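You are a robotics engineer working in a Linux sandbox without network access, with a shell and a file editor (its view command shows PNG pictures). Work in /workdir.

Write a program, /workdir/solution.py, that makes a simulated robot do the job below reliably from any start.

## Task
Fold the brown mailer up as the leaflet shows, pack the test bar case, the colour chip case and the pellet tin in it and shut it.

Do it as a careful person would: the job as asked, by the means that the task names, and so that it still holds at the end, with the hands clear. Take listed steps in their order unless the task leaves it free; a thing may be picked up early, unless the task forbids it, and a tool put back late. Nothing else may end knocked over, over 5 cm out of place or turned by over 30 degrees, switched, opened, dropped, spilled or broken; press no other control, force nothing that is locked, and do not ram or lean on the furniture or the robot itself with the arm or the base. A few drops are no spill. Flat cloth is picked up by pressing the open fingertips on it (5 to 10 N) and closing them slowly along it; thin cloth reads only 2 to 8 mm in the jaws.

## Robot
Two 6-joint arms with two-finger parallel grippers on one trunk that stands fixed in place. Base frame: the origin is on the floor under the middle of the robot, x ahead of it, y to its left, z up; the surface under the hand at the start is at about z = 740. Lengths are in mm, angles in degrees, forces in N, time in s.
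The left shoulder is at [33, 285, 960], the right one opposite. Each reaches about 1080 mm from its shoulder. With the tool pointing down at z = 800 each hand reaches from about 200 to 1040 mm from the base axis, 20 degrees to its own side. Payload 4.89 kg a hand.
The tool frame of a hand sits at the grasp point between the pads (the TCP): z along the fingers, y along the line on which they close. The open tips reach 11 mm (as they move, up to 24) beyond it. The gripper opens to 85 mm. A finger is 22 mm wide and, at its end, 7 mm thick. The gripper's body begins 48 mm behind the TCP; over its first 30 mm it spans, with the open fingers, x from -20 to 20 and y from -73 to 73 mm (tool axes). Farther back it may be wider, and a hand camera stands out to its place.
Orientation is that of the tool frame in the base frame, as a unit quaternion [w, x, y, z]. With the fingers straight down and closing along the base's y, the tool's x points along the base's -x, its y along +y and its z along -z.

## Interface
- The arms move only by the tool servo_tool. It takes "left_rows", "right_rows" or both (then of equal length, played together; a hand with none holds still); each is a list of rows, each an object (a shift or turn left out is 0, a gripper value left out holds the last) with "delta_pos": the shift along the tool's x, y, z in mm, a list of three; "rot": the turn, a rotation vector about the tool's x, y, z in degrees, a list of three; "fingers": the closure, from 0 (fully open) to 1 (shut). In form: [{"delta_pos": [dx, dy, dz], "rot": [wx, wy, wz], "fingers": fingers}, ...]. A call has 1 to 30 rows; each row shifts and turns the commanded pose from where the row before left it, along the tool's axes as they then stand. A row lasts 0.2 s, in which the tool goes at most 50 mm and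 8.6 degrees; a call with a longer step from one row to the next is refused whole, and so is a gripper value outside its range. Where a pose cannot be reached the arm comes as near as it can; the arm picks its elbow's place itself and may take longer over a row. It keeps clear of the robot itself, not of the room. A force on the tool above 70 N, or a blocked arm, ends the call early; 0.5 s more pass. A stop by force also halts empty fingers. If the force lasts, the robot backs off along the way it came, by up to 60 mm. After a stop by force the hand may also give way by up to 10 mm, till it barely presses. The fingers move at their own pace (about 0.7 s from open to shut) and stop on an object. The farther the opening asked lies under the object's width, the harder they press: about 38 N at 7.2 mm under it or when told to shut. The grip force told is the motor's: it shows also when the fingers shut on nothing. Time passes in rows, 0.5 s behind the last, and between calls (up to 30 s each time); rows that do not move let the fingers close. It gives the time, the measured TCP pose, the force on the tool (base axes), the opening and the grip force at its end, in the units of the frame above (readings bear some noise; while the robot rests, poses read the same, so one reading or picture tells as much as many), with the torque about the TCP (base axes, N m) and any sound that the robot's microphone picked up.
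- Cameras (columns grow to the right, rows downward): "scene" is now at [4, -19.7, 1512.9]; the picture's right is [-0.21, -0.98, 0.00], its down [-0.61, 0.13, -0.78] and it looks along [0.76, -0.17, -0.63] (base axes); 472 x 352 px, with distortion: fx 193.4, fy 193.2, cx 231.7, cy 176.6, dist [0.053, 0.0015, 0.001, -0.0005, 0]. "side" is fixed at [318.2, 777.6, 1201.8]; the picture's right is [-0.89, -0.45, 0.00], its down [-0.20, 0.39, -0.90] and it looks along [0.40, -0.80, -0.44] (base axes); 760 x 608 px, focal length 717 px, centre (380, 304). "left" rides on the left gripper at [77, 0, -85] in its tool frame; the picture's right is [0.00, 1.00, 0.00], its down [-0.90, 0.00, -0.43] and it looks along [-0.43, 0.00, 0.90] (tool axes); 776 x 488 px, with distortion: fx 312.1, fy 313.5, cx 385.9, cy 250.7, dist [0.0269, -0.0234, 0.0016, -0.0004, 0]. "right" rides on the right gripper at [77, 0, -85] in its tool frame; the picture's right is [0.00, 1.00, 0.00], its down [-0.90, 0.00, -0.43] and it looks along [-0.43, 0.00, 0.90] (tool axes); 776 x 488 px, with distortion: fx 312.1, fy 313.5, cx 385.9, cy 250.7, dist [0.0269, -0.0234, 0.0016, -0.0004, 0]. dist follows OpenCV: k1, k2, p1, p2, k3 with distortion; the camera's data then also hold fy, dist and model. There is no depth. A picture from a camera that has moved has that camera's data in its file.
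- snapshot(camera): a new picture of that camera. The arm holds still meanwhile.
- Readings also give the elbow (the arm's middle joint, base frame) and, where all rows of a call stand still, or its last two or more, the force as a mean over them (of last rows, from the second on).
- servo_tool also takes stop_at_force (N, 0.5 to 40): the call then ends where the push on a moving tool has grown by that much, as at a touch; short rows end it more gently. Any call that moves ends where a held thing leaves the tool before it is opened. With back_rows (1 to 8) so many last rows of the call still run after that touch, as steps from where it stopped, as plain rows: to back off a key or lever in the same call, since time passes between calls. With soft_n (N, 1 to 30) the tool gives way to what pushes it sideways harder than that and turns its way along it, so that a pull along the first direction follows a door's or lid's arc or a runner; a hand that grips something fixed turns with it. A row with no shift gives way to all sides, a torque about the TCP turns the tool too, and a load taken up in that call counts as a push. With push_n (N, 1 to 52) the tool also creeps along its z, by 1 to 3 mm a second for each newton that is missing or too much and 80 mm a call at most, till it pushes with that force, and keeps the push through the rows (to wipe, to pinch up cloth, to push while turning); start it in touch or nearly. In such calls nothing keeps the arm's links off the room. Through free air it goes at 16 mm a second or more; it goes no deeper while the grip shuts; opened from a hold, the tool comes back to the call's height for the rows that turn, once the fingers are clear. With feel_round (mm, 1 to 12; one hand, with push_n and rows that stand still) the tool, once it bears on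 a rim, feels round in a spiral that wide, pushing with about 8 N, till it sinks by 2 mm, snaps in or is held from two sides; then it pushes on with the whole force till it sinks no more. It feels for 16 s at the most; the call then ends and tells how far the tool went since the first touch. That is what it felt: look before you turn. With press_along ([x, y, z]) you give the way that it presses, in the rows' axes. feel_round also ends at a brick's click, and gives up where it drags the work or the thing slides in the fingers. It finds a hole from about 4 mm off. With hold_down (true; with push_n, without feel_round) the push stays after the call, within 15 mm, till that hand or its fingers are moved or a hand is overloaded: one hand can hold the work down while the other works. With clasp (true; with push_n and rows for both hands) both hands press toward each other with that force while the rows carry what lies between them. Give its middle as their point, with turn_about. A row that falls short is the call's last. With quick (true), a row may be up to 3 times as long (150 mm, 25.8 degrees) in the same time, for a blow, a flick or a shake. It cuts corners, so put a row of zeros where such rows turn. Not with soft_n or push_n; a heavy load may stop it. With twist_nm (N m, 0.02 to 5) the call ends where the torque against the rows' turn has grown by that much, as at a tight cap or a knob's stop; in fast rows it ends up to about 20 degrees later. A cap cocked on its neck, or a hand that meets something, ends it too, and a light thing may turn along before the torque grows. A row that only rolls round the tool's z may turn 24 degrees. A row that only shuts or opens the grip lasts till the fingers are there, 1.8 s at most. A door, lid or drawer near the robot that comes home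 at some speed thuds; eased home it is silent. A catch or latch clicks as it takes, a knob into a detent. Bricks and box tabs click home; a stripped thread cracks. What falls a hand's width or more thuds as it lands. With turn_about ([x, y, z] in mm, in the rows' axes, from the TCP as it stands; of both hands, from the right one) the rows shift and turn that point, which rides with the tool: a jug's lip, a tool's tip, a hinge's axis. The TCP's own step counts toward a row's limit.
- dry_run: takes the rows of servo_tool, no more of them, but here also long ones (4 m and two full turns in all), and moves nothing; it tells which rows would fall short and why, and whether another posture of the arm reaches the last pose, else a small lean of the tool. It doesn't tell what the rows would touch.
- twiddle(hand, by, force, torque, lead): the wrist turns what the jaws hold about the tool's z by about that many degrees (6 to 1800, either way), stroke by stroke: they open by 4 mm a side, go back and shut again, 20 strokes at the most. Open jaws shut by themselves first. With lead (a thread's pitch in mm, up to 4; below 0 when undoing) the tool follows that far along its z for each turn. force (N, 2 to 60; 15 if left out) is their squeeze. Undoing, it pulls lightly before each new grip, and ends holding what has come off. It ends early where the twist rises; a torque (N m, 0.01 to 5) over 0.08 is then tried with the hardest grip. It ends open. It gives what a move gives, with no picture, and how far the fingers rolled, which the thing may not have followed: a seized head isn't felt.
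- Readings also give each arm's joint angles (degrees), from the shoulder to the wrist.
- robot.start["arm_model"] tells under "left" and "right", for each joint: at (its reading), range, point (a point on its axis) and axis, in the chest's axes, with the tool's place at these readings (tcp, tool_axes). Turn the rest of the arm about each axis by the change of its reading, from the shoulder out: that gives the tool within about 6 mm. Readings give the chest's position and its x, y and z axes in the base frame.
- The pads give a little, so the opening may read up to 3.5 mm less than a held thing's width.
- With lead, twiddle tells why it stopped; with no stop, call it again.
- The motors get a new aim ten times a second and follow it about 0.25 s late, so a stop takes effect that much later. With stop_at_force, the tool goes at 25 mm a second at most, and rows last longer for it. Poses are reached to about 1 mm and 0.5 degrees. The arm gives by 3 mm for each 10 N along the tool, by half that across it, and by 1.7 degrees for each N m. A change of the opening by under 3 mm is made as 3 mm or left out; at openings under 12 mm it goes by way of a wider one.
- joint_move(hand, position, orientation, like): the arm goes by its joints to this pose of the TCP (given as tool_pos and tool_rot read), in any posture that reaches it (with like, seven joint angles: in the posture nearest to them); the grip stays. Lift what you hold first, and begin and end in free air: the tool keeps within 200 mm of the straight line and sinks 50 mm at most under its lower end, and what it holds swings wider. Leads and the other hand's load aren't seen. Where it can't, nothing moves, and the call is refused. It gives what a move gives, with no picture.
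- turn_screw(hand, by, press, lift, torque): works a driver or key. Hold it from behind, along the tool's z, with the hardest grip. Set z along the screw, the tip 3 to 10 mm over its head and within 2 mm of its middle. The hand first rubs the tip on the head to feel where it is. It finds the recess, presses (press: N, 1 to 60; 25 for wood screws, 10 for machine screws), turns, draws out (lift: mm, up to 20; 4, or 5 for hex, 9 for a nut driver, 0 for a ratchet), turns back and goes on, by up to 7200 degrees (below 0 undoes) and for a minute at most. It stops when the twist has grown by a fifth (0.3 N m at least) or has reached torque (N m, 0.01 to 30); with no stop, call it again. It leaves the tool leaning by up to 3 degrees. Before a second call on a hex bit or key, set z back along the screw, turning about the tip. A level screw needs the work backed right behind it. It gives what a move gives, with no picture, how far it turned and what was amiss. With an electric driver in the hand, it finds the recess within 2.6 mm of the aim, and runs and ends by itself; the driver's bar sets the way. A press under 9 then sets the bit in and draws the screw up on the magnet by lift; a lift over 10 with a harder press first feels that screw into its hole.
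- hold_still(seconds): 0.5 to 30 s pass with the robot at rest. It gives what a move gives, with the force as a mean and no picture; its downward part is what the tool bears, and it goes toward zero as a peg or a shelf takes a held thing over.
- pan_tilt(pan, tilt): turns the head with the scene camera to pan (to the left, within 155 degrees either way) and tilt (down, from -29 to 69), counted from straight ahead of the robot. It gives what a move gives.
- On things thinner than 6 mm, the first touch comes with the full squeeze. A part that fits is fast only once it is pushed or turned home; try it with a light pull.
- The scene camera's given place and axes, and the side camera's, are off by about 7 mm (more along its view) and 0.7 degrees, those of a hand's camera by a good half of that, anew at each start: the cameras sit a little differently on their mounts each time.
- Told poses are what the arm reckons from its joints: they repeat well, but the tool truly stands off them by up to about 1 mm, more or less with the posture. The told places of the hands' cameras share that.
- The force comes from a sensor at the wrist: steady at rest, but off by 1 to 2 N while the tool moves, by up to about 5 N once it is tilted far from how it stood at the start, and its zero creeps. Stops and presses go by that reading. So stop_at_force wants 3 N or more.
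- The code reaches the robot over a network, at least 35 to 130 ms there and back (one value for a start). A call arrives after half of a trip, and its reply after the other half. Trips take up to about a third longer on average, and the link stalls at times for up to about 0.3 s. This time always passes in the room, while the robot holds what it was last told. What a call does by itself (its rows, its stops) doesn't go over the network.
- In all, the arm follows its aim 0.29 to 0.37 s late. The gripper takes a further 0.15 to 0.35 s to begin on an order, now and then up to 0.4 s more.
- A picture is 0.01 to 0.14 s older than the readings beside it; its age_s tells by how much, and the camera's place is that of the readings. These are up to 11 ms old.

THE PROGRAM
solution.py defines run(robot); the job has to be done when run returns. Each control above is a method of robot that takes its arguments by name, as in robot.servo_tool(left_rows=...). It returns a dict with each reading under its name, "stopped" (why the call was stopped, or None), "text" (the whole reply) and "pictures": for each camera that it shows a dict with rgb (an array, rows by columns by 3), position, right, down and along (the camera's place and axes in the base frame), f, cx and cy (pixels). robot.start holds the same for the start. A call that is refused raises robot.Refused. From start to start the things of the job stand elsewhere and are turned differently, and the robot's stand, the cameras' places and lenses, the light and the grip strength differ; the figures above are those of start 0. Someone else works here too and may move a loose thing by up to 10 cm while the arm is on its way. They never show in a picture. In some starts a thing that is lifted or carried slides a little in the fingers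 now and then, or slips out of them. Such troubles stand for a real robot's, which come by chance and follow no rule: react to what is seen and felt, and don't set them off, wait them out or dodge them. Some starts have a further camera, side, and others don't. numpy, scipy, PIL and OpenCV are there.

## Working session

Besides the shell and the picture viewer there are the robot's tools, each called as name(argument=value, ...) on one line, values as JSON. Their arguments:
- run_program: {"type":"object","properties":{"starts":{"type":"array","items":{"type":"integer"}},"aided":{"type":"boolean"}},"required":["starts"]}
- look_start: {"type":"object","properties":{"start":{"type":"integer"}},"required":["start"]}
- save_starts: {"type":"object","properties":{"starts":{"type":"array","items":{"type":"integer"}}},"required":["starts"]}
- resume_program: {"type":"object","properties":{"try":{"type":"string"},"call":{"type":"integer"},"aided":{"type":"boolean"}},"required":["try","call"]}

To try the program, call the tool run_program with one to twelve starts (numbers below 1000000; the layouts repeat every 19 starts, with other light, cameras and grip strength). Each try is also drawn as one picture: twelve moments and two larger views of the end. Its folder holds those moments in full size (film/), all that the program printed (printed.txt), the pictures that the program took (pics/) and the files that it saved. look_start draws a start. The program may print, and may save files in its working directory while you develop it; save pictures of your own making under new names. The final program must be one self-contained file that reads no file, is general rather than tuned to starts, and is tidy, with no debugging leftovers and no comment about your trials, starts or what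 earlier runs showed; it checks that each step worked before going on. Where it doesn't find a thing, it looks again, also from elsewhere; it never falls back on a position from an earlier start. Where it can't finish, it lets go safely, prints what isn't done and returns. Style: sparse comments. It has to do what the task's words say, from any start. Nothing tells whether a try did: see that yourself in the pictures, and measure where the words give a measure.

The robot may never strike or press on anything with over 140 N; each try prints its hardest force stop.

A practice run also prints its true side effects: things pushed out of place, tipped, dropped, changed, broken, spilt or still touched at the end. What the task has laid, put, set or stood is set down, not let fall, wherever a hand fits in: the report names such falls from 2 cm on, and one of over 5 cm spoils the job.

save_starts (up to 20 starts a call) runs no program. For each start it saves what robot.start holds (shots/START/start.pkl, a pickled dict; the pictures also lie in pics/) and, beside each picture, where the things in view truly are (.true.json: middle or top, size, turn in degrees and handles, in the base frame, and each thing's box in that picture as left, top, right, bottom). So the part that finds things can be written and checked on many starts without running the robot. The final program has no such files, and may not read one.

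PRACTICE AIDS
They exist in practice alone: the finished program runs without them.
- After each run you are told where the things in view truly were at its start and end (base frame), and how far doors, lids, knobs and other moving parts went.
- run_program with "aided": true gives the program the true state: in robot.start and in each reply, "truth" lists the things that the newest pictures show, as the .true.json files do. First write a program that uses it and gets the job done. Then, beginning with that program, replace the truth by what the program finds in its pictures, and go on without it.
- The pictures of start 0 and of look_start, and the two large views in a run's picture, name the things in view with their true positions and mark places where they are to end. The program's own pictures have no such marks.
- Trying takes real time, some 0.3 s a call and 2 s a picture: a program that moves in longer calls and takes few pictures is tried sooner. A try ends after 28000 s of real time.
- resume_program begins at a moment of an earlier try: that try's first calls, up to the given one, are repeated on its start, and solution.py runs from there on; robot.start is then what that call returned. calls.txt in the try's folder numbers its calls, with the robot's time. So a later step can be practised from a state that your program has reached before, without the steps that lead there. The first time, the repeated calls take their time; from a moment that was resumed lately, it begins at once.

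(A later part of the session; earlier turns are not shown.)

```bash
cd /workdir; wc dev/*.py; cat dev/job.py
```

```text
   191    854   6969 dev/core.py
    73    343   4315 dev/dbg.py
    41    165   2217 dev/dry.py
    21     42    827 dev/e1.py
     9     31    503 dev/e10.py
    11     42    675 dev/e11.py
     6     18    286 dev/e12.py
    42    121   2168 dev/e13.py
    27     71   1664 dev/e14.py
    19     46   1224 dev/e2.py
    33     83   1634 dev/e3.py
    15     33    721 dev/e4.py
    23     60   1365 dev/e5.py
    30     89   1811 dev/e6.py
    29     92   1741 dev/e7.py
    18     57   1077 dev/e8.py
    11     35    579 dev/e9.py
   344   2234  16142 dev/fold.py
   218   1318   9676 dev/fold_old1.py
   777   4839  37345 dev/job.py
    49    163   2407 dev/lib0.py
    92    371   5094 dev/lib1.py
    26    138   1960 dev/looks.py
    13     41    634 dev/m.py
   121    308   6629 dev/model.py
   383   2661  19215 dev/see.py
    25     69   1373 dev/util.py
    27    105   1775 dev/v.py
     4      7    113 dev/w_sync.py
    19     47    788 dev/x1.py
  2697  14483 132927 total


ARM_BASES = {-1: vec(60, 420), 1: vec(60, -420)}
ENDS = {BAR: -1, CHIPS: 1}
VIEWS = (230, 0), (240, 1), (140, -1)
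# Places on small panels, where a fingertip has the best hold for sliding the blank.
PRESS_SPOTS = [(name, vec(side * u, v, 0)) for side in SIDES for name, u, v in (
    ('base', 200, 0), ('front', 120, -87), ('back', 120, 87), ('back', 113, 186), ('back', 50, 258), ('front', 55, -90))]


def chain(hinge, lengths, angles):
    """End of a row of panels, as (distance out, height), and its slope."""
    slopes = np.cumsum(angles)
    return vec(hinge, CARD / 2) + sum(n * vec(*cs(s)) for n, s in zip(lengths, slopes)), slopes[-1]


def lid_end(angle, bend):
    """Where the tuck is when the back wall stands at an angle and the lid gives by so much."""
    bend *= min(1, angle / 15)
    return chain(56.5, (63.1, 109.4, 21), (angle, bend, bend * 0.15))


def under_lid(angle, u=64):
    """Way point with one finger of the right hand behind the tuck."""
    (v, z), slope = lid_end(angle, 8)
    c, s = cs(slope)
    behind = 1.3 + 11 * s
    return pad(vec(u, v + behind * s, z - behind * c - 12 * np.clip((130 - slope) / 40, 0, 1)), lean(X, 55), X)


def home(side):
    return tip((side * 270, -50, 210), upright(), 40)


def ears(end):
    return [f'{hand} {end} ear' for hand in HANDS]


class Bench:
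    """Looking, holding the mailer down and retrying. Places are (right, toward the lid, up) from the mailer's floor."""

    def __init__(self, robot):
        self.arms, self.eyes = Arms(robot), Eyes(robot)
        self.holder, self.up, self.way_out = None, Z, []
        self.worked, self.load = (), None
        self.edge, self.places, self.bias, self.table_view = None, {}, np.zeros(3), None

    @property
    def state(self):
        return self.eyes.state

    def middle(self):
        return middle_of(self.state)

    def set_frame(self):
        x, y, z, yaw = (self.state[k] for k in ('x', 'y', 'z', 'yaw'))
        if abs(wrap(yaw + 90)) > 12 or x > 730:
            x, y, yaw = min(self.middle()[0] - MIDDLE[1], 700), self.middle()[1], -90
        self.arms.set_frame((x, y, z), yaw)

    def local(self, place):
        return self.arms.axes.T @ (place - self.arms.origin)

    def go(self, side, *way, **options):
        return self.arms.move({hand_of(side): list(way)}, **options)

    def free_sides(self):
        return [side for side in SIDES if not self.holder or side != self.holder[0]]

    def go_home(self, *sides):
        self.arms.move({hand_of(side): [home(side)] for side in sides}, rest=1)
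        self.arms.sync(*map(hand_of, sides))

    def views(self, out, camera):
        ways = {}
        for side in self.free_sides():
            way = ways[hand_of(side)] = [watch(vec(side * out, -20, 360), (0, 40, 30), unit((side * camera, -0.2, 0)))]
            if self.arms.at(hand_of(side))[0][2] < 200:
                way.insert(0, home(side))
        self.arms.move(ways, rest=2)
        self.arms.sync(*ways)
        return [self.eyes.take(hand) for hand in ways]

    def look(self, expected=None):
        """Measures the mailer, from other places too if need be; expected guesses the creases worked since."""
        expected = expected or {crease: self.state[crease] for crease in self.worked}
        if not any(self.eyes.track(self.views(*view), expected) for view in VIEWS[:1 if self.holder else None]):
            raise Trouble('the mailer was not made out')
        self.set_frame()

    def overview(self):
        """A picture from the head, with both hands out of its way."""
        self.let_go()
        R = self.arms.axes.T @ upright(-X)
        self.arms.move({hand_of(side): [home(side)] * bool(self.edge) + [(self.local(vec(450, -side * 410, 1110)), R, OPEN)]
                        for side in SIDES}, rest=1)
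        return self.eyes.take('scene')

    def hold(self, side, spot, R, force, gap=0, drag=(0, 0, 0)):
        """Pins the mailer down with one hand, then looks at it with the other."""
        arms, hand = self.arms, hand_of(side)
        if self.holder == (side, spot) and arms.force(hand)[2] > force / 2:
            return
        self.let_go()
        z, self.up = spot[2], vec(0, R[1, 2] / R[2, 2], 1)
        high = spot + (125 - z) * self.up
        self.way_out = [tip(high + side * 12 * X, R, gap), tip((side * 215, high[1] - 20, 175), R, gap)]
        self.go(side, home(side), *reversed(self.way_out), tip(spot + (85 - z) * self.up, R, gap))
        self.holder = side, spot
        touched = arms.feel(hand, (z - 73) * self.up, 6, 5) if z < 20 else False
        if touched or not arms.feel(hand, -30 * self.up, 4, 2) or abs(arms.fingertip(hand)[2] - z) > 9:
            raise Trouble('the holding hand did not meet the card where it should')
        arms.press(hand, force, drag)
        self.look()

    def let_go(self):
        if self.holder:
            side, hand = self.holder[0], hand_of(self.holder[0])
            self.holder = None
            self.arms.shift(hand, (115 - self.arms.fingertip(hand)[2]) * self.up, step=20, rest=2)
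            self.arms.sync(hand)
            self.go(side, *self.way_out, home(side))

    def withdraw(self):
        """Takes the hands out from wherever they are."""
        arms = self.arms
        for side in self.free_sides():
            hand = hand_of(side)
            arms.sync(hand)
            if arms.fingertip(hand)[2] < 190:
                with suppress(Trouble):
                    arms.shift(hand, -70 * arms.at(hand)[1][:, 2], step=10, rest=2)
                arms.sync(hand)
                with suppress(Trouble):
                    arms.shift(hand, max(0, 250 - arms.fingertip(hand)[2]) * Z, step=20)
            self.go_home(side)
        self.let_go()

    def achieve(self, what, act, *arguments, tries=5):
        """Repeats a step, which tells whether it worked, until it has."""
        self.worked = ()
        for attempt in range(tries):
            try:
                if attempt and self.edge:
                    self.withdraw()
                    self.look()
                if act(*arguments, attempt):
                    return
                print(f'{what}: not yet done')
            except Trouble as trouble:
                print(f'{what}: {trouble}')
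        raise Trouble(f'could not {what}')


class Handling(Bench):
    """Finds the things on the table, makes room and lays the blank straight."""

    def survey(self, attempt):
        arms, state = self.arms, self.state
        arms.call('pan_tilt', pan=(0, 10, -10)[attempt % 3], tilt=45)
        picture = self.overview()
        rough = find_blank(picture, state)
        if not rough:
            raise Trouble('the mailer was not seen')
        self.eyes.state = rough
        self.set_frame()
        self.go_home(*SIDES)
        p, R = self.local(self.middle()), lean(-Y, 10)
        self.go(1, tip(p + 150 * Z, R), tip(p + 25 * Z, R))
        if not arms.feel('right', -50 * Z):
            raise Trouble('the table was not felt')
        rough['z'] += arms.fingertip('right')[2] - CARD - 2
        arms.shift('right', 150 * Z)
        self.set_frame()
        self.eyes.calibrate([picture for view in VIEWS for picture in self.views(*view)])
        self.set_frame()
        seen, _ = fit([picture], rough, {'x': 20, 'y': 20, 'yaw': 10}, (4, 2))
        self.bias = np.clip(vec(self.state['x'] - seen['x'], self.state['y'] - seen['y'], 0), -25, 25)
        self.edge = find_edge(picture, self.state) + self.bias[0]
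        self.table_view = picture
        self.note_spots(picture)
        self.views(*VIEWS[0])
        return True

    def note_spots(self, picture):
        spots = find_spots(picture, self.state, grid((self.edge + 240, 0), 225, 590, 4, self.state['z']))
        self.places.update({name: place + self.bias * (picture.camera == 'scene') for name, place in spots.items()})

    def side_for(self, place):
        return 1 if self.local(place)[0] > 0 else -1

    def close_look(self, name, side, place, size):
        picture = self.eyes.take(hand_of(side))
        return find_thing(picture, self.state, name, grid(place, size, size, 0.9, self.state['z']))

    def guesses(self, name):
        if name in self.places:
            yield self.places[name]
        self.note_spots(self.overview())
        if name in self.places:
            yield self.places[name]
        yield self.middle()
        for y in (-330, 330, -520, 520):
            for ahead in (130, 340):
                yield vec(self.edge + ahead, y, self.state['z'])

    def seek(self, name):
        """Looks for a thing where it was last seen, then elsewhere; leaves a hand above it."""
        self.let_go()
        for place in self.guesses(name):
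            for _ in range(3):
                side, target = self.side_for(place), self.local(place)
                if side * self.arms.at(hand_of(-side))[0][0] > -200:
                    self.go_home(-side)
                eye = self.local(vec(min(place[0] - 20, 730), place[1], place[2] + 345))
                self.go(side, watch(eye, target), rest=2)
                thing = self.close_look(name, side, place, 180)
                if not thing:
                    break
                near, place = np.linalg.norm(thing.place - place) < 60, thing.place
                if near:
                    self.places[name] = place
                    return thing
        raise Trouble(f'the {name} was not found')

    def inside(self, place):
        u, v, _ = self.local(place)
        return abs(u) < 90 and abs(v) < 56

    def pick(self, name, thing):
        """Grips a thing across its width; gives the side of the hand that has it."""
        arms, width = self.arms, SIZES[name][1]
        side = self.side_for(thing.place)
        hand, gap, camera, tilt = hand_of(side), width + 26, -Y, 0
        if thing.yaw is not None:
            # Leaning toward its camera keeps the back of the hand off the open lid.
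            camera, tilt = arms.axes.T @ vec(*cs(thing.yaw), 0), 10
            camera *= -1 if camera[1] > 0 else 1
        back = arms.axes.T @ vec(*ARM_BASES[side] - thing.place[:2], 0)
        stretch = np.linalg.norm(back)
        R = lean(back, min((stretch - 885) / 4, 20), camera) if stretch > 890 else lean(camera, tilt, camera)

        def above(height, gap=gap, nearer=0):
            dip = max(abs(R[2]) @ (11, gap / 2, 0) - 3, 0)
            return tip(self.local(thing.place) + (height + dip) * Z + nearer * unit(back), R, gap)
        self.go(side, above(260, gap, max(stretch - 830, 0)), above(85), rest=2)
        again = self.close_look(name, side, thing.place, 120)
        if not again or np.linalg.norm(again.place - thing.place) > 10:
            raise Trouble(f'the {name} has been moved')
        self.go(side, above(30))
        if self.go(side, above(5), step=4, stop_at_force=6):
            raise Trouble(f'a finger met something beside the {name}')
        self.go(side, (above(5, width)[0], R, width - 8), rest=5)
        if abs(arms.gap(hand) - width + 1) > 4.5:
            self.go(side, above(9), rest=4)
            raise Trouble(f'the {name} was not gripped squarely')
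        self.load = name, side, arms.at(hand)
        return side

    def withdraw(self):
        """First puts back what a hand still holds."""
        if self.load:
            name, side, (p, R) = self.load
            self.load = None
            self.arms.wait(0.5)
            if abs(self.arms.gap(hand_of(side)) - SIZES[name][1]) < 6:
                self.arms.sync(hand_of(side))
                now, held = self.arms.at(hand_of(side))
                self.carry(name, side, [(now * (1, 1, 0) + 100 * Z, held, None), (p + 85 * Z, R, None), (p + 10 * Z, R, None)])
                self.set_down(side, 10, 10)
                self.places[name] = self.arms.origin + self.arms.axes @ (p * (1, 1, 0))
        super().withdraw()

    def carry(self, name, side, way):
        self.go(side, *way, step=20, laden=True)
        if self.arms.gap(hand_of(side)) < SIZES[name][1] - 6:
            raise Trouble(f'the {name} slipped out')

    def set_down(self, side, depth, spread):
        """Lowers what the hand holds until it stands, and lets go."""
        arms, hand = self.arms, hand_of(side)
        arms.feel(hand, -(depth + 6) * Z, 3, 2, laden=True)
        self.load = None
        arms.shift(hand, 0 * Z, arms.gap(hand) + spread, rest=4)
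        arms.shift(hand, 40 * Z, step=10)

    def route(self, x):
        """Places and turns of the blank's middle on its way to lying straight with its floor at x."""
        start, yaw = self.middle(), self.state['yaw']
        goal = vec(x + MIDDLE[1], 0, start[2])
        steps = max(2, int(np.linalg.norm(goal - start) / 15))
        return ([(place, yaw) for place in np.linspace(start, goal, steps)]
                + [(goal, yaw + turn) for turn in span(0, wrap(-90 - yaw), 4)])

    def stations(self):
        """Where the floor has to lie to raise the front wall off the table, and where the lid is within reach."""
        far = max(545, self.edge + 147)
        return far, min(far, 630)

    def room(self, place):
        """How far a place is from all that the blank will cover."""
        far, near = self.stations()
        poses = self.route(far) + [(vec(near + MIDDLE[1], 0, place[2]), -90)]
        outline = np.concatenate([marks[:, :2] for marks in MARKS.values()]) - MIDDLE[:2]
        return min(np.linalg.norm(outline - ((place - middle) @ rot(Z, yaw))[:2], axis=1).min() for middle, yaw in poses)

    def in_the_way(self, name, place, margin):
        stretch = np.linalg.norm(place[:2] - ARM_BASES[self.side_for(place)])
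        return self.room(place) < np.hypot(*SIZES[name][:2]) / 2 + margin or stretch > 930 - margin

    def parking(self, name, place):
        side, view = self.side_for(place), self.table_view
        spots = grid((self.edge + 210, -side * 400), 131, 121, 20, place[2]).reshape(-1, 3)
        for spot in sorted(spots, key=lambda spot: np.linalg.norm(spot - place)):
            patch = grid(spot - self.bias, 70, 70, 10, spot[2])
< truncated lines 347-518 >
...5, 150, 6), *span(152, 161, 2)]), step=20)
        self.arms.wait(9)
        self.go(1, *(wall(a) for a in span(150, 70, 8)), (p + (110, 0, 20), R, 0), (p + (200, 0, 100), R, 0))
        self.look({'back': 87, 'lid': 0, **dict.fromkeys(ears('back'), -30)})
        return self.state['back'] > 78

    def fold_ears(self, side, attempt):
        names = [f'{hand_of(side)} {end} ear' for end in ('front', 'back')]
        self.hold_floor(-side)
        self.worked = names
        R = lean(side * X, 50)

        def at(end, angle, out=0, up=0):
            c, s = cs(angle)
            off = 1.3 + 4.5 * abs(s) + 10 * abs(c)
            return tip((side * (95 + 37 * c + off * s + out), end * (58 - 37 * s + off * c), 15 + up), R)
        self.go(side, home(side))
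        for end, name in zip((-1, 1), names):
            if self.state[name] < 70:
                self.go(side, *(tip((side * u, end * v, z), R) for u, v, z in ((205, 135, 80), (128, 135, 15), (128, 80, 15))),
                        *(at(end, a) for a in span(0, 149, 10)))
                self.arms.wait(6)
                self.go(side, *(at(end, a) for a in span(135, 85, 12)), at(end, 85, 40, 20), at(end, 85, 110, 70))
        self.look(dict.fromkeys(names, 87))
        return min(self.state[name] for name in names) > 65

    def side_panels(self, side):
        return [f'{hand_of(side)} {name}' for name in ('wall', 'top', 'inner')]

    def side_wall(self, side, attempt):
        self.hold_floor(-side)
        self.worked = names = self.side_panels(side)
        out, R = side * X, lean(side * X, 40)

        def edge(depth, slope=0):
            (r, z), _ = chain(161.3, (6.9, 61.8 - depth), (slope / 2, slope / 2))
            R = lean(out, 4 + max(slope - 12, 0) / 2) @ upright().T @ rot(out, np.clip(2.5 * (slope - 2), 0, 22)) @ upright()
            return pad(vec(side * r, 0, z - CARD / 2 + z0), R, out)

        def under(angle, length=46):
            p, slope = chain(98.3, (63, 6.9, length), (angle, min(8, angle), min(15 + angle, 32)))
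            c, s = cs(slope)
            return pad(vec(side * (p[0] + 2 * s), 0, p[1] - 2 * c), R, out)
        self.go(side, home(side))
        if sum(self.state[name] for name in names) < 15:
            z0 = self.floor_at(side, vec(side * 238, 0, 0), lean(out, 4), out)
            depth = self.preload(side, edge, out, 8 + attempt)
            self.go(side, *(edge(depth, slope) for slope in span(2, 55, 3)), rest=3)
            p, lifted, gap = edge(depth, 55)
            self.go(side, (p + 25 * out, lifted, gap), (p + 70 * out + 10 * Z, lifted, gap), step=10)
        self.go(side, pad(vec(side * 255, 0, 40), R, out), pad(vec(side * 240, 0, 7), R, out))
        self.get_under(side, pad(vec(side * 221, 0, 7), R, out), under(1))
        self.go(side, *(under(a) for a in span(4, 92, 7)), step=20, rest=10)
        self.go(side, *(under(a) for a in span(85, 25, 8)), under(20, 100))
        self.look(dict(zip(names, (48, 4, 26))))
        return self.state[names[0]] > 30

    def inner_wall(self, side, attempt):
        self.hold_floor(-side)
        self.worked = names = self.side_panels(side)
        arms, hand, out = self.arms, hand_of(side), side * X

        def at(p, tilt, gap):
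            return pad(vec(side * p[0], -14, p[1]), lean(out, tilt), -out, gap)

        def rising(angle, length):
            p, slope = chain(98.3, (63, 6.9, length), (angle, 4, 28))
            c, s = cs(slope)
            return at(p + 9 * vec(s, -c), np.interp(angle, (25, 90), (50, 28)), 20)

        def rolling(slope):
            top = np.clip(slope - 35, 0, 92)
            p, _ = chain(98.3, (63, 6.9, np.interp(slope, (118, 150), (10, 46))), (90, top, slope - top))
            p = p + (1.3 + 7 * np.clip((65 - slope) / 50, 0, 1)) * vec(*cs(slope))
            tilt = min(25, (180 - slope) * 0.45)
            return at(p, tilt, max((101 - p[0]) / cs(tilt)[0], np.interp(slope, (140, 160), (30, 0))))

        def righting(angle):
            c, s = cs(angle)
            p = vec(side * (98.3 + 50 * c + 1.5 * s), -14, 1.3 + 50 * s - 1.5 * c)
            return pad(p, lean(out, np.interp(angle, (25, 90), (50, 25))), out, np.interp(angle, (45, 90), (70, 40)))
        self.go(side, home(side))
        if self.state[names[1]] + self.state[names[2]] < 100:
            arms.clicks, slope = 0, 40
            self.go(side, rising(20, 110), rising(20, 70), rising(25, 40))
            self.go(side, *(rising(a, np.interp(a, (25, 80), (40, 10))) for a in span(30, 90, 7)), step=15, rest=2)
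        else:
            # A wall that is rolled but not locked may have sprung outward.
            (p, R, gap), slope = righting(25), 120
            self.go(side, (p + 70 * out + 30 * Z, R, gap), *(righting(a) for a in span(25, 90, 7)), step=15, rest=2)
        self.go(side, *(rolling(a) for a in span(slope, 150, 6)), step=5, rest=2)
        # The tabs drag on the floor from here on, so the finger slides up the wall as it pushes.
        self.go(side, *(at((u, z), tilt, 101 - u) for u, z, tilt in (
            (73, 22, 9), (77, 23, 6), (81, 24.5, 4), (85, 26, 2), (88, 27, 1), (90, 28, 0))), step=1.5, rest=2)
        p, R, _ = at((90.1, 28), 0, 11)
        self.go(side, (p, R, 1), rest=7)
        self.go(side, (p - 13 * Z, R, 1), step=2, rest=4)
        self.go(side, (p - 8 * Z, R, 34), rest=3)
        arms.shift(hand, 85 * Z)
        for v, z, tilt in ((0, 54, 8), (-28, 51, 0), (28, 53, 19)):
            if v == 0 or arms.clicks < 2:
                R = lean(-Y, tilt)
                self.go(side, *(tip((side * 94.5, v, height), R) for height in (110, 76)))
                self.go(side, tip((side * 94.5, v, z), R), step=3, rest=4)
                arms.shift(hand, 55 * Z)
        self.go(side, tip((side * 150, -20, 150), upright()))
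        self.look(dict.fromkeys(names, 90))
        return arms.clicks >= 2 and self.rolled(names)

    def rolled(self, names):
        return self.state[names[0]] > 80 and sum(self.state[name] for name in names) > 245

    def lean_back(self, attempt):
        """Nudges the lid back if it leans over the box, into the way of the hands and the side walls."""
        def top(back):
            return vec(0, *chain(56.5, (63.1, 150), (back, self.state['lid']))[0])
        if top(self.state['back'])[1] < 52:
            if self.rolled(self.side_panels(1)):
                self.hold_wall(1)
            else:
                self.hold_flap()
            self.worked, side = ['back', 'lid'], -self.holder[0]
            backs = span(self.state['back'] + 8, 84 - 5 * attempt, 2)
            way = [tip(top(back) + (side * u, -12, 0), lean(side * X, 60)) for back, u in [(backs[0], 180), *((b, 60) for b in backs)]]
            self.go(side, home(side), *way, rest=10)
            self.go(side, *reversed(way))
            self.look()
        return top(self.state['back'])[1] >= 52

    def footprint(self, name):
        """Finds a thing; gives its middle and half its extent across and along the mailer."""
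        thing, (length, width, _) = self.seek(name), SIZES[name]
        c, s = abs(vec(*cs(thing.yaw - self.state['yaw']))) if name != TIN else (0, 1)
        return self.local(thing.place), vec(length * c + width * s, length * s + width * c) / 2

    def put_in(self, name, thing, spot):
        arms, side = self.arms, self.pick(name, thing)
        p, held = arms.at(hand_of(side))
        # Only on the diagonal do the fingers find room round the tin.
        turn = rot(Z, -side * 45 * (name == TIN) - np.degrees(np.arctan2(-held[1, 1], -held[0, 1])))
        R, goal = turn @ held, spot + turn @ (p - self.local(thing.place))
        beside = vec(side * 200, -25, p[2])
        self.carry(name, side, [(p + 24 * Z, held, None), (beside + 24 * Z, R, None), (beside + 85 * Z, R, None)])
        self.carry(name, side, [(goal + 82 * Z, R, None)])
        self.go(side, (goal + 9 * Z, R, None), step=5, stop_at_force=5, laden=True)
        if arms.at(hand_of(side))[0][2] > goal[2] + 11:
            raise Trouble(f'the {name} met something on its way down')
        self.set_down(side, 9, 7)
        self.places[name] = arms.origin + arms.axes @ (spot * (1, 1, 0))
        self.go(side, (goal + 72 * Z, R, None), (goal + (0, -50, 250), R, None))

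    def pack(self, name, attempt):
        """The cases go in near the middle and are pushed to the ends; the tin goes between them."""
        self.let_go()
        if not attempt:
            self.look()
        thing, width, end = self.seek(name), SIZES[name][1], ENDS.get(name, 0)
        if not self.inside(thing.place):
            self.put_in(name, thing, vec(end * 20, 3, CARD) if end else vec((-3, -6, 0)[attempt % 3], 0, CARD))
        if end:
            self.go_home(-end)
            R, start, stop = lean(-Y, 10), -width / 2, 85 + attempt - width - 12.5
            self.go(end, *(tip((end * start, v, z), R) for v, z in ((-50, 250), (3, 75), (3, 42))), rest=3)
            self.go(end, *(tip((end * u, 3, z), R) for u, z in ((start, 8), (stop, 8), (stop - 15, 10))), step=6)
            self.go(end, *(tip((end * (stop - 15), v, z), R) for v, z in ((3, 75), (-50, 250))))
        middle, half = self.footprint(name)
        return self.inside(self.places[name]) and (not end or end * middle[0] - half[0] > 80 - width)

    def draw_in(self, name, attempt):
        """Drags a case toward the tin by its top, from under where the wings and the tuck come down."""
        end, (_, width, height) = ENDS[name], SIZES[name]
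        R, goal = lean((-end, -1, 0), 15), vec(end * (75 - width / 2), 3, 0)
        self.seek(name)
        self.go_home(*SIDES)
        self.hold_wall(-end)
        start, top = self.local(self.places[name]), vec(-end * 2, 0, CARD + height)
        self.go(end, *(tip(start + top + d, R) for d in ((0, -50, 220), 70 * Z, 12 * Z)), step=25)
        if not self.arms.feel(hand_of(end), -20 * Z, 5, 2):
            raise Trouble(f'the {name} was not felt')
        self.arms.shift(hand_of(end), goal - start - Z, step=2, rest=2)
        self.go(end, *(tip(goal + top + d, R) for d in (12 * Z, 70 * Z, (0, -50, 220))), step=15)
        middle, half = self.footprint(name)
        return (abs(middle[:2] - (0, 3)) + half < (81, 55)).all()

    def hold_wall(self, side):
        self.hold(side, (side * 102, -15, 63), lean(side * X, 25, side * X), 40)

    def bend_tuck(self, attempt):
        self.hold_wall(-1)
        self.worked = ['tuck', 'lid']

        def at(roll, gap=17, u=62):
            R = lean(X, 72, -X) @ rot(Z, -roll)
            across = R[:, 1] * np.sign(R[:, 1] @ vec(0, *cs(roll)))
            edge = vec(u, 59.5 - 9 * max(0, -cs(roll)[0]), 162 + (u - 62) * 0.32)
            return tip(edge + 11 * R[:, 0] + across * (gap / 2 if gap < 20 else 0), R, gap)
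        self.go(1, home(1), at(0, 70, 220), at(0, 70))
        self.go(1, at(0, 40), at(10), at(20), step=3, rest=3)
        self.go(1, *(at(a) for a in span(25, 98, 6)))
        self.arms.wait(6)
        self.go(1, *(at(a) for a in span(92, 60, 8)), at(60, 40), rest=3)
        self.go(1, at(60, 40, 220))
        self.look({'tuck': 52, 'lid': 0})
        return self.state['tuck'] > 35

    def bend_wing(self, side, attempt):
        name = hand_of(side) + ' wing'
        self.hold_wall(-side)
        self.worked = [name]
        R = lean(side * X, 65)

        def at(angle, out=0, up=0):
            c, s = cs(angle)
            off = 1.3 + 4.5 * abs(s) + 10 * abs(c)
            return tip((side * (87 + 35 * c + off * s + out), 60 - 35 * s + off * c, 104 + up), R)
        self.go(side, home(side), at(-35, 90, 20), at(-35), *(at(a) for a in span(-20, 150, 10)))
        self.arms.wait(6)
        self.go(side, *(at(a) for a in span(140, 85, 12)), at(85, 110, 30))
        self.look({name: 89})
        return self.state[name] > 78

    def shut(self, attempt):
        self.hold_wall(-1)
        self.worked = ['lid', 'tuck']
        arms = self.arms

        def at(lid, tuck, away=0):
            (c, s), (ct, st) = cs(lid), cs(lid + tuck)
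            off = 1.3 + away + 6 * np.clip((110 - lid - tuck) / 50, 0, 1)
            p = vec(0, 57 - 109.4 * s - 39 * st + off * ct, 64.4 + 109.4 * c + 39 * ct + off * st)
            return pad(p, lean(-Y, 25, X), -Y, 50)
        lid, tuck = self.state['lid'], self.state['tuck']
        self.go(1, home(1), rest=3)
        zero = arms.force('right')[2]
        if lid < 62:
            p, R, gap = at(lid, tuck, 25)
            self.go(1, (p + (200, -30, 30), R, gap), (p + 30 * Z, R, gap), (p, R, gap))
            way = [(0, 55), (10, 70), (20, 84), (30, 96), (38, 105), (44, 112), (50, 116), (55, 118), (60, 118), (64, 116)]
            self.go(1, at(lid, tuck), *(at(*w) for w in way if w[0] > lid), step=6, rest=2)
        else:
            self.go(1, *(pad(vec(0, -3, z), lean(-Y, 14, X), Y, 50) for z in (190, 130)))
        for v, z, tilt in ((-3, 84, 14), (-8, 76, 5), (-12, 68, 0), (-15, 59, -4)):
            self.go(1, pad(vec(0, v, z), lean(-Y, tilt, X), Y, 50), step=3, turn=4, rest=2)
            if arms.force('right')[2] - zero > 16:
                raise Trouble('the lid met something')
        arms.wait(10)
        arms.shift('right', 60 * Z, step=5)
        self.let_go()
        self.look({'lid': 90, 'tuck': 89})
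        return self.state['lid'] > 85


def steps(job):
    yield 'find the mailer', job.survey
    for name in sorted(SIZES, key=lambda name: -abs(job.places.get(name, Z)[1])):
        yield f'make room beside the {name}', job.put_aside, name
    far, near = job.stations()
    yield 'lay the mailer straight', job.lay_straight, far
    yield 'raise the front wall', job.front_wall
    if near < far:
        yield 'draw the mailer nearer', job.lay_straight, near
    yield 'lift the lid off the table', job.lift_lid
    yield 'raise the back wall', job.back_wall
    yield 'lean the lid back from the floor', job.lean_back
    for side in (1, -1):
        yield f'fold the {hand_of(side)} ears in', job.fold_ears, side
    for side in (-1, 1):
        yield f'raise the {hand_of(side)} wall', job.side_wall, side
    for side in (1, -1):
        yield f'lock the {hand_of(side)} inner wall', job.inner_wall, side
        yield f'lean the lid back from the {hand_of(side)} wall', job.lean_back
    for name in SIZES:
        yield f'pack the {name}', job.pack, name
    for name in ENDS:
        yield f'draw the {name} in', job.draw_in, name
    yield 'bend the left wing', job.bend_wing, -1
    yield 'bend the tuck', job.bend_tuck
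    yield 'bend the right wing', job.bend_wing, 1
    yield 'shut the lid', job.shut


def run(robot):
    job = Folding(robot)
    try:
        for step in steps(job):
            job.achieve(*step)
        print('The mailer is folded, packed and shut.')
    except (Trouble, robot.Refused) as trouble:
        print(f'Not done: {trouble}; the steps after it are left undone too.')
        with suppress(Trouble, robot.Refused):
            job.withdraw()
```

```bash
cd /workdir; sed -n 340,522p dev/job.py
```

```text
        def merit(pair):
            good = pair[0][:, 1] - pair[1][:, 1] > 190
            for side, track in zip(SIDES, pair):
                good &= (track[:, 0] > max(self.edge + 30, 410)) & (np.linalg.norm(track[:, :2] - ARM_BASES[side], axis=1) < 875)
            apart = np.linalg.norm(pair[0][0] - pair[1][0])
            return int(np.cumprod(good).sum()) * (apart > 290), apart
        pair = max(((a, b) for a in tracks for b in tracks), key=merit)
        count = merit(pair)[0]
        if count < 2:
            raise Trouble('no hold for sliding the mailer')

        def ways(steps, height):
            return {hand_of(side): [tip(self.local(track[i]) + height * Z, lean(side * X, 8)) for i in steps]
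                    for side, track in zip(SIDES, pair)}
        self.arms.move(ways([0], 160))
        self.arms.move(ways([0], 14))
        self.arms.move(ways([0], -2), step=4, rest=1)
        self.arms.move(ways(range(count), -2), step=8, rest=1)
        self.arms.move(ways([count - 1], 14), step=5)
        self.arms.move(ways([count - 1], 220))
        # The fingertips creep on the card, so it follows them only in part.
        self.eyes.state = laid(self.state, *(0.25 * a + 0.75 * b for a, b in zip(route[0], route[count - 1])))
        self.set_frame()
        self.look()

    def lay_straight(self, x, attempt):
        self.let_go()
        if not attempt:
            self.look()
        for _ in range(12):
            if abs(self.state['x'] - x) < 7 and abs(self.state['y']) < 25 and abs(wrap(self.state['yaw'] + 90)) < 3:
                return True
            self.slide(x)


class Folding(Handling):
    """The steps of the leaflet. Card springs back, so each crease is bent well past its angle and held there."""

    def floor_at(self, side, p, R, out):
        """Lowers one fingertip onto the table at p; gives its height there."""
        hand = hand_of(side)
        self.go(side, pad(p + 50 * Z, R, out), pad(p + 6 * Z, R, out))
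        if not self.arms.feel(hand, -12 * Z):
            raise Trouble('the table was not felt')
        height = (self.arms.at(hand)[0] - pad(p, R, out)[0])[2] - 0.4
        if height > 3.5:
            raise Trouble('the finger came down on something')
        return height

    def preload(self, side, at, out, force):
        """Pushes on the card's edge until friction will lift it; gives the depth that it took."""
        hand = hand_of(side)
        self.go(side, at(-6), step=2, rest=2)
        zero, depth = self.arms.force(hand), 1.0
        for _ in range(6):
            self.go(side, at(depth), step=2, rest=2)
            missing = force - (self.arms.force(hand) - zero) @ out
            if missing < 0.15 * force:
                return depth
            depth += min(missing / 3, 3.5)
        raise Trouble('the edge of the card was not felt')

    def get_under(self, side, *way):
        if self.go(side, *way, step=4, stop_at_force=7):
            raise Trouble('the finger did not get under the card')

    def front_wall(self, attempt):
        self.hold(-1, (15, 34, CARD), lean(-X, 33, -X), 50, drag=-3 * Y)
        self.worked = ['front', *ears('front')]
        R, z0 = lean(-Y, 6, X), 0

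        def at(depth, angle=0, u=25, behind=0):
            c, s = cs(angle)
            return pad(vec(u, -56.5 - (63 - depth) * c - behind * s, z0 + (63 - depth) * s - behind * c), R, -Y)
        self.go(1, home(1), pad(vec(200, -128, 150), R, -Y))
        if self.state['front'] < 15:
            z0 = self.floor_at(1, vec(25, -128, 0), R, -Y)
            depth = self.preload(1, at, -Y, 15 + 2 * attempt)
            self.go(1, *(at(depth, a) for a in span(2, 36, 2)), rest=4)
            self.go(1, *(at(depth * a / 36, a) for a in span(33, 18, 3)), at(-3, 16), at(-12, 16))
        else:
            self.go(1, at(-40, 30, 50))
        R = lean(-Y, 35, X)
        self.go(1, at(-12, 5, 50), step=10)
        self.get_under(1, at(9, 7, 50))
        self.go(1, *(at(11, a, 50, 2) for a in span(10, 163, 6)))
        self.arms.wait(8)
        self.go(1, *(at(11, a, 50, 2) for a in span(155, 75, 8)), at(-20, 75, 50, 2))
        self.look({'front': 90, **dict.fromkeys(ears('front'), -30)})
        return self.state['front'] > 80

    def hold_floor(self, side):
        self.hold(side, (side * 31, 0, CARD), lean((side * 0.6, -0.8, 0), 13, (side * 0.5, -1, 0)), 45)

    def hold_flap(self):
        self.hold(-1, (-178, 0, CARD), lean(-X, 30, -X), 50, OPEN)

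    def push_lid(self, top, back_to):
        """Gets a finger behind the tuck and swings the back wall up by it."""
        low = max(self.state['back'] - 11, 6)
        p, R, gap = under_lid(low, 170)
        self.go(1, home(1), (p + 90 * Z, R, gap), under_lid(low, 110))
        self.get_under(1, under_lid(low))
        self.go(1, *(under_lid(a) for a in span(low, top, 6)), step=20)
        self.arms.wait(3)
        self.go(1, *(under_lid(a) for a in span(top - 6, back_to, 7)), under_lid(back_to, 170))

    def lift_lid(self, attempt):
        """Starts at a wing's far edge, where the push points at the holding hand and does not turn the blank."""
        self.hold_floor(-1)
        self.worked = ['back', 'lid']
        out = unit((0.33, 0.95, 0))
        R = lean(out, 6, np.cross(out, Z))

        def edge(depth, angle=0):
            (v, z), _ = chain(56.5, (63.1, 97.5 - depth), (angle, min(0.75 * angle, 11)))
            return pad(vec(104, v, z0 + z - CARD / 2), R, out)
        if self.state['back'] < 9:
            self.go(1, home(1), pad(vec(160, 230, 150), R, out))
            z0 = self.floor_at(1, vec(106, 226, 0), R, out)
            depth = self.preload(1, edge, out, 9.5 + attempt / 2)
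            self.go(1, *(edge(depth - min(a / 20, 1), a) for a in span(1, 48, 3.5)), step=12, rest=10)
            self.go(1, *(edge((depth - 1) * a / 48, a) for a in span(44, 22, 4)), edge(-15, 20), step=12)
            self.arms.shift('right', vec(90, 0, 70))
            self.look({'back': 14, 'lid': 0})
        if self.state['back'] >= 9:
            self.push_lid(78, 26)
            self.look({'back': 38, 'lid': 0})
        return self.state['back'] > 28

    def back_wall(self, attempt):
        self.hold_flap()
        self.worked = ['back', 'lid', *ears('back')]

        def wall(angle):
            c, s = cs(angle)
            normal, late = vec(0, s, -c), np.clip((angle - 95) / 45, 0, 1)
            R = lean(vec(*cs(35 + 20 * late), 0), 65 - 32 * late, vec(*cs(20 * late - 55), 0))
            off = 1.3 + abs(normal @ R) @ (11, 5, 0)
            return tip(vec(72 - 10 * late, 56.5 + 50 * c, 1.3 + 50 * s) + normal * off, R)
        if self.state['back'] < 58:
            self.push_lid(134, 58)
        else:
            self.go(1, home(1))
        p, R, _ = wall(50)
        self.go(1, *((p + d, R, 0) for d in ((170, 40, 90), (110, 30, 10), (30, 20, 0))))
        self.go(1, *(wall(a) for a in [*span(55, 150, 6), *span(152, 161, 2)]), step=20)
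        self.arms.wait(9)
        self.go(1, *(wall(a) for a in span(150, 70, 8)), (p + (110, 0, 20), R, 0), (p + (200, 0, 100), R, 0))
        self.look({'back': 87, 'lid': 0, **dict.fromkeys(ears('back'), -30)})
        return self.state['back'] > 78

    def fold_ears(self, side, attempt):
        names = [f'{hand_of(side)} {end} ear' for end in ('front', 'back')]
        self.hold_floor(-side)
        self.worked = names
        R = lean(side * X, 50)

        def at(end, angle, out=0, up=0):
            c, s = cs(angle)
            off = 1.3 + 4.5 * abs(s) + 10 * abs(c)
            return tip((side * (95 + 37 * c + off * s + out), end * (58 - 37 * s + off * c), 15 + up), R)
        self.go(side, home(side))
        for end, name in zip((-1, 1), names):
            if self.state[name] < 70:
                self.go(side, *(tip((side * u, end * v, z), R) for u, v, z in ((205, 135, 80), (128, 135, 15), (128, 80, 15))),
                        *(at(end, a) for a in span(0, 149, 10)))
                self.arms.wait(6)
                self.go(side, *(at(end, a) for a in span(135, 85, 12)), at(end, 85, 40, 20), at(end, 85, 110, 70))
        self.look(dict.fromkeys(names, 87))
        return min(self.state[name] for name in names) > 65

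    def side_panels(self, side):
        return [f'{hand_of(side)} {name}' for name in ('wall', 'top', 'inner')]

    def side_wall(self, side, attempt):
        self.hold_floor(-side)
        self.worked = names = self.side_panels(side)
        out, R = side * X, lean(side * X, 40)

        def edge(depth, slope=0):
            (r, z), _ = chain(161.3, (6.9, 61.8 - depth), (slope / 2, slope / 2))
```

```bash
cd /workdir; cat dev/core.py; cat dev/dbg.py; cat B
```

```text
import re
from collections import namedtuple
from contextlib import suppress

import numpy as np
import cv2
from scipy.spatial.transform import Rotation

X, Y, Z = np.eye(3)
HANDS, SIDES = ('left', 'right'), (-1, 1)
CARD = 2.6
OPEN = 85.0


def vec(*v):
    return np.array(v, float)


def unit(v):
    v = np.asarray(v, float)
    return v / np.linalg.norm(v)


def rot(axis, deg):
    return cv2.Rodrigues(unit(axis) * np.radians(deg))[0]


def cs(deg):
    return np.cos(np.radians(deg)), np.sin(np.radians(deg))


def wrap(deg, period=360):
    return (deg + period / 2) % period - period / 2


def hand_of(side):
    return 'right' if side > 0 else 'left'


def span(a, b, step):
    return np.linspace(a, b, int(np.ceil(abs(b - a) / step)) + 1)


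def upright(camera=-Y):
    """Tool pointing down, with its camera toward the given side."""
    x = unit(camera)
    return np.c_[x, np.cross(-Z, x), -Z]


def lean(toward, deg, camera=-Y):
    return rot(np.cross(Z, toward), deg) @ upright(camera)


def reach(gap):
    """How far the fingertips stand beyond the TCP at an opening."""
    return np.sqrt(57.5 ** 2 - (gap / 2 - 5.7) ** 2) - 32.9


def tip(p, R, gap=0.0):
    """Way point with the middle between the fingertips at p."""
    return np.asarray(p, float) - R[:, 2] * reach(gap), R, gap


def pad(p, R, side, gap=OPEN):
    """Way point with the inner tip edge of the finger on the given side at p."""
    return tip(p - R[:, 1] * np.sign(R[:, 1] @ side) * gap / 2, R, gap)


def watch(eye, target, camera=-Y):
    """Way point from which the hand's camera, standing at eye, sees the target clear of the fingers."""
    back = unit(np.subtract(eye, target))
    R = lean(back * (1, 1, 0), np.degrees(np.arccos(back[2])), camera) @ rot(Y, 12)
    return eye - R @ (77, 0, -85), R, OPEN


class Trouble(Exception):
    pass


class Arms:
    """Moves both hands through way points given in a frame that lies on the table."""

    def __init__(self, robot):
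        self.robot, self.last, self.aim = robot, robot.start, {}
        self.origin, self.axes = np.zeros(3), np.eye(3)
        self.clicks = 0
        self.sync(*HANDS)

    def call(self, tool, **arguments):
        self.last = getattr(self.robot, tool)(**arguments)
        self.clicks += str(self.last.get('heard')).count('click')
        return self.last

    def wait(self, seconds):
        self.call('hold_still', seconds=seconds)

    def set_frame(self, origin, yaw):
        self.origin, self.axes = vec(*origin), rot(Z, yaw)

    def measured(self, hand):
        w, x, y, z = self.last[hand + '_tool_rot']
        return vec(*self.last[hand + '_tool_pos']), Rotation.from_quat([x, y, z, w]).as_matrix()

    def sync(self, *hands):
        for hand in hands:
            self.aim[hand] = self.measured(hand)

    def local(self, pose):
        return self.axes.T @ (pose[0] - self.origin), self.axes.T @ pose[1]

    def at(self, hand):
        return self.local(self.aim[hand])

    def fingertip(self, hand):
        p, R = self.local(self.measured(hand))
        return p + R[:, 2] * reach(self.gap(hand))

    def force(self, hand):
        return self.axes.T @ vec(*self.last.get(hand + '_mean force', self.last[hand + '_ft_force']))

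    def gap(self, hand):
        return self.last[hand + '_opening']

    def plan(self, ways, step, turn):
        """Cuts way points into rows; each comes with its end pose and the number of its way point."""
        plan, now = [], {h: self.aim[h] for h in ways}
        for i in range(max(map(len, ways.values()))):
            legs = {}
            for hand, way in ways.items():
                p, R, gap = way[min(i, len(way) - 1)]
                spin = Rotation.from_matrix(now[hand][1].T @ self.axes @ R).as_rotvec(degrees=True)
                legs[hand] = self.origin + self.axes @ p - now[hand][0], spin, gap
            n = max(max(np.linalg.norm(d) / step, np.linalg.norm(s) / turn) for d, s, _ in legs.values())
            n = max(1, int(np.ceil(n - 1e-6)))
            for _ in range(n):
                rows = {}
                for hand, (shift, spin, gap) in legs.items():
                    p, R = now[hand]
                    rows[hand] = {'delta_pos': (R.T @ shift / n).tolist(), 'rot': (spin / n).tolist()}
                    if gap is not None:
                        rows[hand]['fingers'] = float(np.clip(1 - gap / OPEN, 0, 1))
                    now[hand] = p + shift / n, R @ Rotation.from_rotvec(spin / n, degrees=True).as_matrix()
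                plan.append((rows, dict(now), i))
        return plan

    def move(self, ways, step=40.0, turn=8.0, rest=0, laden=False, **options):
        """Plays lists of (position, axes, opening) per hand together; tells whether a touch ended it."""
        for _ in range(8):
            plan = self.plan(ways, step, turn)
            plan += [({h: {} for h in ways}, *plan[-1][1:])] * rest
            for i in range(0, len(plan), 30):
                part = plan[i:i + 30]
                why = self.call('servo_tool', **{h + '_rows': [p[0][h] for p in part] for h in ways}, **options)['stopped']
                if why:
                    break
                self.aim.update(part[-1][1])
            else:
                if any(np.linalg.norm(self.aim[h][0] - self.measured(h)[0]) > 30 for h in ways):
                    self.sync(*ways)
                    raise Trouble('a pose was out of reach')
                return False
            self.sync(*ways)
            if 'as was asked' in why:
                return True
            if laden or 'left the tool' not in why:
                raise Trouble(why)
            # Card that touches both fingers counts as held, and its leaving them is no mishap.
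            row = re.search(r'row (\d+)', why)
            k = part[min(int(row[1]), len(part)) - 1 if row else 0][2]
            ways = {h: way[min(k, len(way) - 1):] for h, way in ways.items()}
        raise Trouble('the move was stopped again and again')

    def shift(self, hand, by, gap=None, **options):
        p, R = self.at(hand)
        return self.move({hand: [(p + by, R, gap)]}, **options)

    def feel(self, hand, by, force=3, step=1.0, **options):
        """Moves until the hand touches something; tells whether it did."""
        return self.shift(hand, by, step=step, stop_at_force=force, **options)

    def press(self, hand, force, drag=(0, 0, 0)):
        """Bears down and keeps doing so; drag leans the fingertip against a push to come."""
        R = self.aim[hand][1]
        rows = [{}] * 6 + [{'delta_pos': (R.T @ self.axes @ vec(*drag) / 2).tolist()}] * 2 + [{}] * 2
        for _ in range(4):
            self.call('servo_tool', **{hand + '_rows': rows}, push_n=force, hold_down=True,
                      press_along=(R.T @ -Z).tolist())
            self.sync(hand)
            if not self.last['stopped'] and self.force(hand)[2] > 0.7 * force:
                return
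        raise Trouble('the hand could not bear down')

import time, pickle
np.set_printoptions(precision=1, suppress=True, linewidth=220)
_log=open('log.txt','w'); _print=print
def print(*a): _print(*a,file=_log,flush=True)
TH={}; SPY=[None]
class Spy:
    def __init__(s,r,n=0): s.r=r; s.start=r.start; s.Refused=r.Refused; s.n=n; s.last=r.start; SPY[0]=s; s.t=r.start.get('time',0)
    def __getattr__(s,k):
        def f(**kw):
            o=getattr(s.r,k)(**kw); s.n+=1; s.last=o; s.t=o.get('time',s.t)
            if k=='snapshot': TH.update({t['name'].replace('brown mailer ',''):{**t,'n':s.n} for t in o.get('truth',[])})
            if o.get('stopped') and 'as much as was asked' not in o['stopped']: print('  !! STOP',s.n,o['stopped'][:110])
            if o.get('heard'): print('  SOUND',s.n,o['heard'])
            if k!='snapshot' and 'left_ft_force' in o:
                print('   c',s.n,k[:5],f"t={s.t:.0f}",*(f"{h[0]}:{JOB[0].arms.local((vec(*o[h+'_tool_pos']),np.eye(3)))[0]} F={JOB[0].arms.axes.T@vec(*o[h+'_ft_force'])} o={o[h+'_opening']}" for h in HANDS if h+'_rows' in kw or k!='servo_tool'),'touch' if o.get('stopped') else '',
                      *(f"{TN[n]}={t['now']:.0f}" for n,t in ((t['name'].replace('brown mailer ',''),t) for t in o.get('truth',[])) if n in TN and TN[n] in JOB[0].worked))
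            return o
        return f
JOB=[None]
TN={'front wall':'front','back wall':'back','lid':'lid','tuck flap':'tuck'}
for h in HANDS: TN.update({f'{h} front ear':f'{h} front ear',f'{h} back ear':f'{h} back ear',f'{h} outer wall':f'{h} wall',f'{h} wall top':f'{h} top',f'{h} inner wall':f'{h} inner',f'{h} lid wing':f'{h} wing'})
def ab(n): return ''.join(w[0] for w in n.split()).upper()+('g' if 'wing' in n else '') if ' ' in n else n
def report(tag,st,share,keys):
    m=TH.get('brown mailer'); tr={TN[n]:t['now'] for n,t in TH.items() if n in TN and t['n']>SPY[0].n-2}
    o=f"  {tag} #{SPY[0].n} q={share:.2f} at={vec(st['x'],st['y'],st['yaw'])}"
    if m and m['n']>SPY[0].n-2: o+=f" err={vec(st['x']-m['centre'][0],st['y']-m['centre'][1],wrap(st['yaw']-m['yaw']))}"
    o+=' '+' '.join(f"{ab(k)}={st[k]:.0f}"+(f"/{tr[k]:.0f}" if k in tr else '') for k in PANELS if k in keys or abs(st[k]-tr.get(k,st[k]))>4)
    print(o)
def hook(cls,name,after):
    old=getattr(cls,name)
    def f(s,*a,**k):
        r=old(s,*a,**k); after(s,r,*a); return r
    setattr(cls,name,f)
def _tracked(s,r,P,e):
    report('look' if r else 'LOST',s.state,max(SHARES),e); SHARES.clear(); LOOKS.append((SPY[0].n,[p.camera for p in P],e,dict(s.state),{n:t for n,t in TH.items() if t['n']>SPY[0].n-2},dict(s.whites))); pickle.dump(LOOKS,open('looks.pkl','wb'))
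LOOKS=[]; SHARES=[]
_fit=fit
def fit(P,st,spreads,*a):
    r=_fit(P,st,spreads,*a)
    if not a: SHARES.append(r[1])
    return r
hook(Eyes,'track',_tracked)
hook(Eyes,'calibrate',lambda s,r,P:(report('cal',s.state,1,()),print('  z',s.state['z'],*(vec(*(s.state[k] for k in MOUNTS[h])) for h in HANDS))))
def _thing(s,r,name,*a):
    t=TH.get(name)
    print('  see',SPY[0].n,name[:4],r and (s.local(r.place)[:2],np.True_),r and t and ((r.place-t['centre'])[:2],r.yaw is not None and round(wrap(r.yaw-t['yaw'],180),1),t['centre'][2],t['tilt']))
hook(Handling,'close_look',_thing)
hook(Handling,'note_spots',lambda s,r,p:print('  spots edge',round(s.edge),{k[:4]:((v-TH[k]['centre'])[:2] if k in TH else v[:2]) for k,v in s.places.items()}))
_achieve=Bench.achieve
SKIP=[None]
def achieve(s,what,*a,**k):
    if SKIP[0] and SKIP[0]!=what: return
    SKIP[0]=None
    print('STEP',what,'call',SPY[0].n,f't={SPY[0].t:.0f}')
    d={k:v for k,v in vars(s).items() if k not in('arms','eyes','table_view')}
    SAVED[what]=pickle.dumps((SPY[0].n,d,s.eyes.state,s.eyes.whites,s.arms.aim,s.arms.origin,s.arms.axes)); pickle.dump(SAVED,open('saved.pkl','wb'))
    if what==globals().get('UNTIL'): raise SystemExit
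    return _achieve(s,what,*a,**k)
SAVED={}
Bench.achieve=achieve
_init=Bench.__init__
def init(s,robot):
    _init(s,robot); JOB[0]=s
    if 'RESUME' in globals():
        n,d,s.eyes.state,s.eyes.whites,s.arms.aim,s.arms.origin,s.arms.axes=pickle.loads(RESUME[1]); vars(s).update(d); SKIP[0]=RESUME[0]; SPY[0].n=n
Bench.__init__=init
_run=run
def run(robot):
    t=time.time()
    try: _run(Spy(robot))
    except SystemExit: pass
    print('END',f't={SPY[0].t:.0f} real={time.time()-t:.0f}')
#!/usr/bin/env python3
# ./B [final] [until=STEP] [from=RUN:STEP]
import sys,pickle,ast
src=''.join(open(f'/workdir/dev/{f}.py').read() for f in ('core','see','job'))
if 'final' not in sys.argv:
    src+=open('/workdir/dev/dbg.py').read()
    for a in sys.argv[1:]:
        k,v=a.split('=',1)
        if k=='until': src+=f'UNTIL={v!r}\n'
        if k=='from':
            r,w,*as_=v.split(':'); S=pickle.load(open(f'/workdir/runs/{r}/saved.pkl','rb')); w=[x for x in S if w in x][0]
            src+=f'RESUME={(as_[0] if as_ else w,S[w])!r}\n'; print(w,'call',pickle.loads(S[w])[0])
        if k=='with': src+=open(f'/workdir/dev/{v}.py').read()
ast.parse(src); open('/workdir/solution.py','w').write(src)
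```

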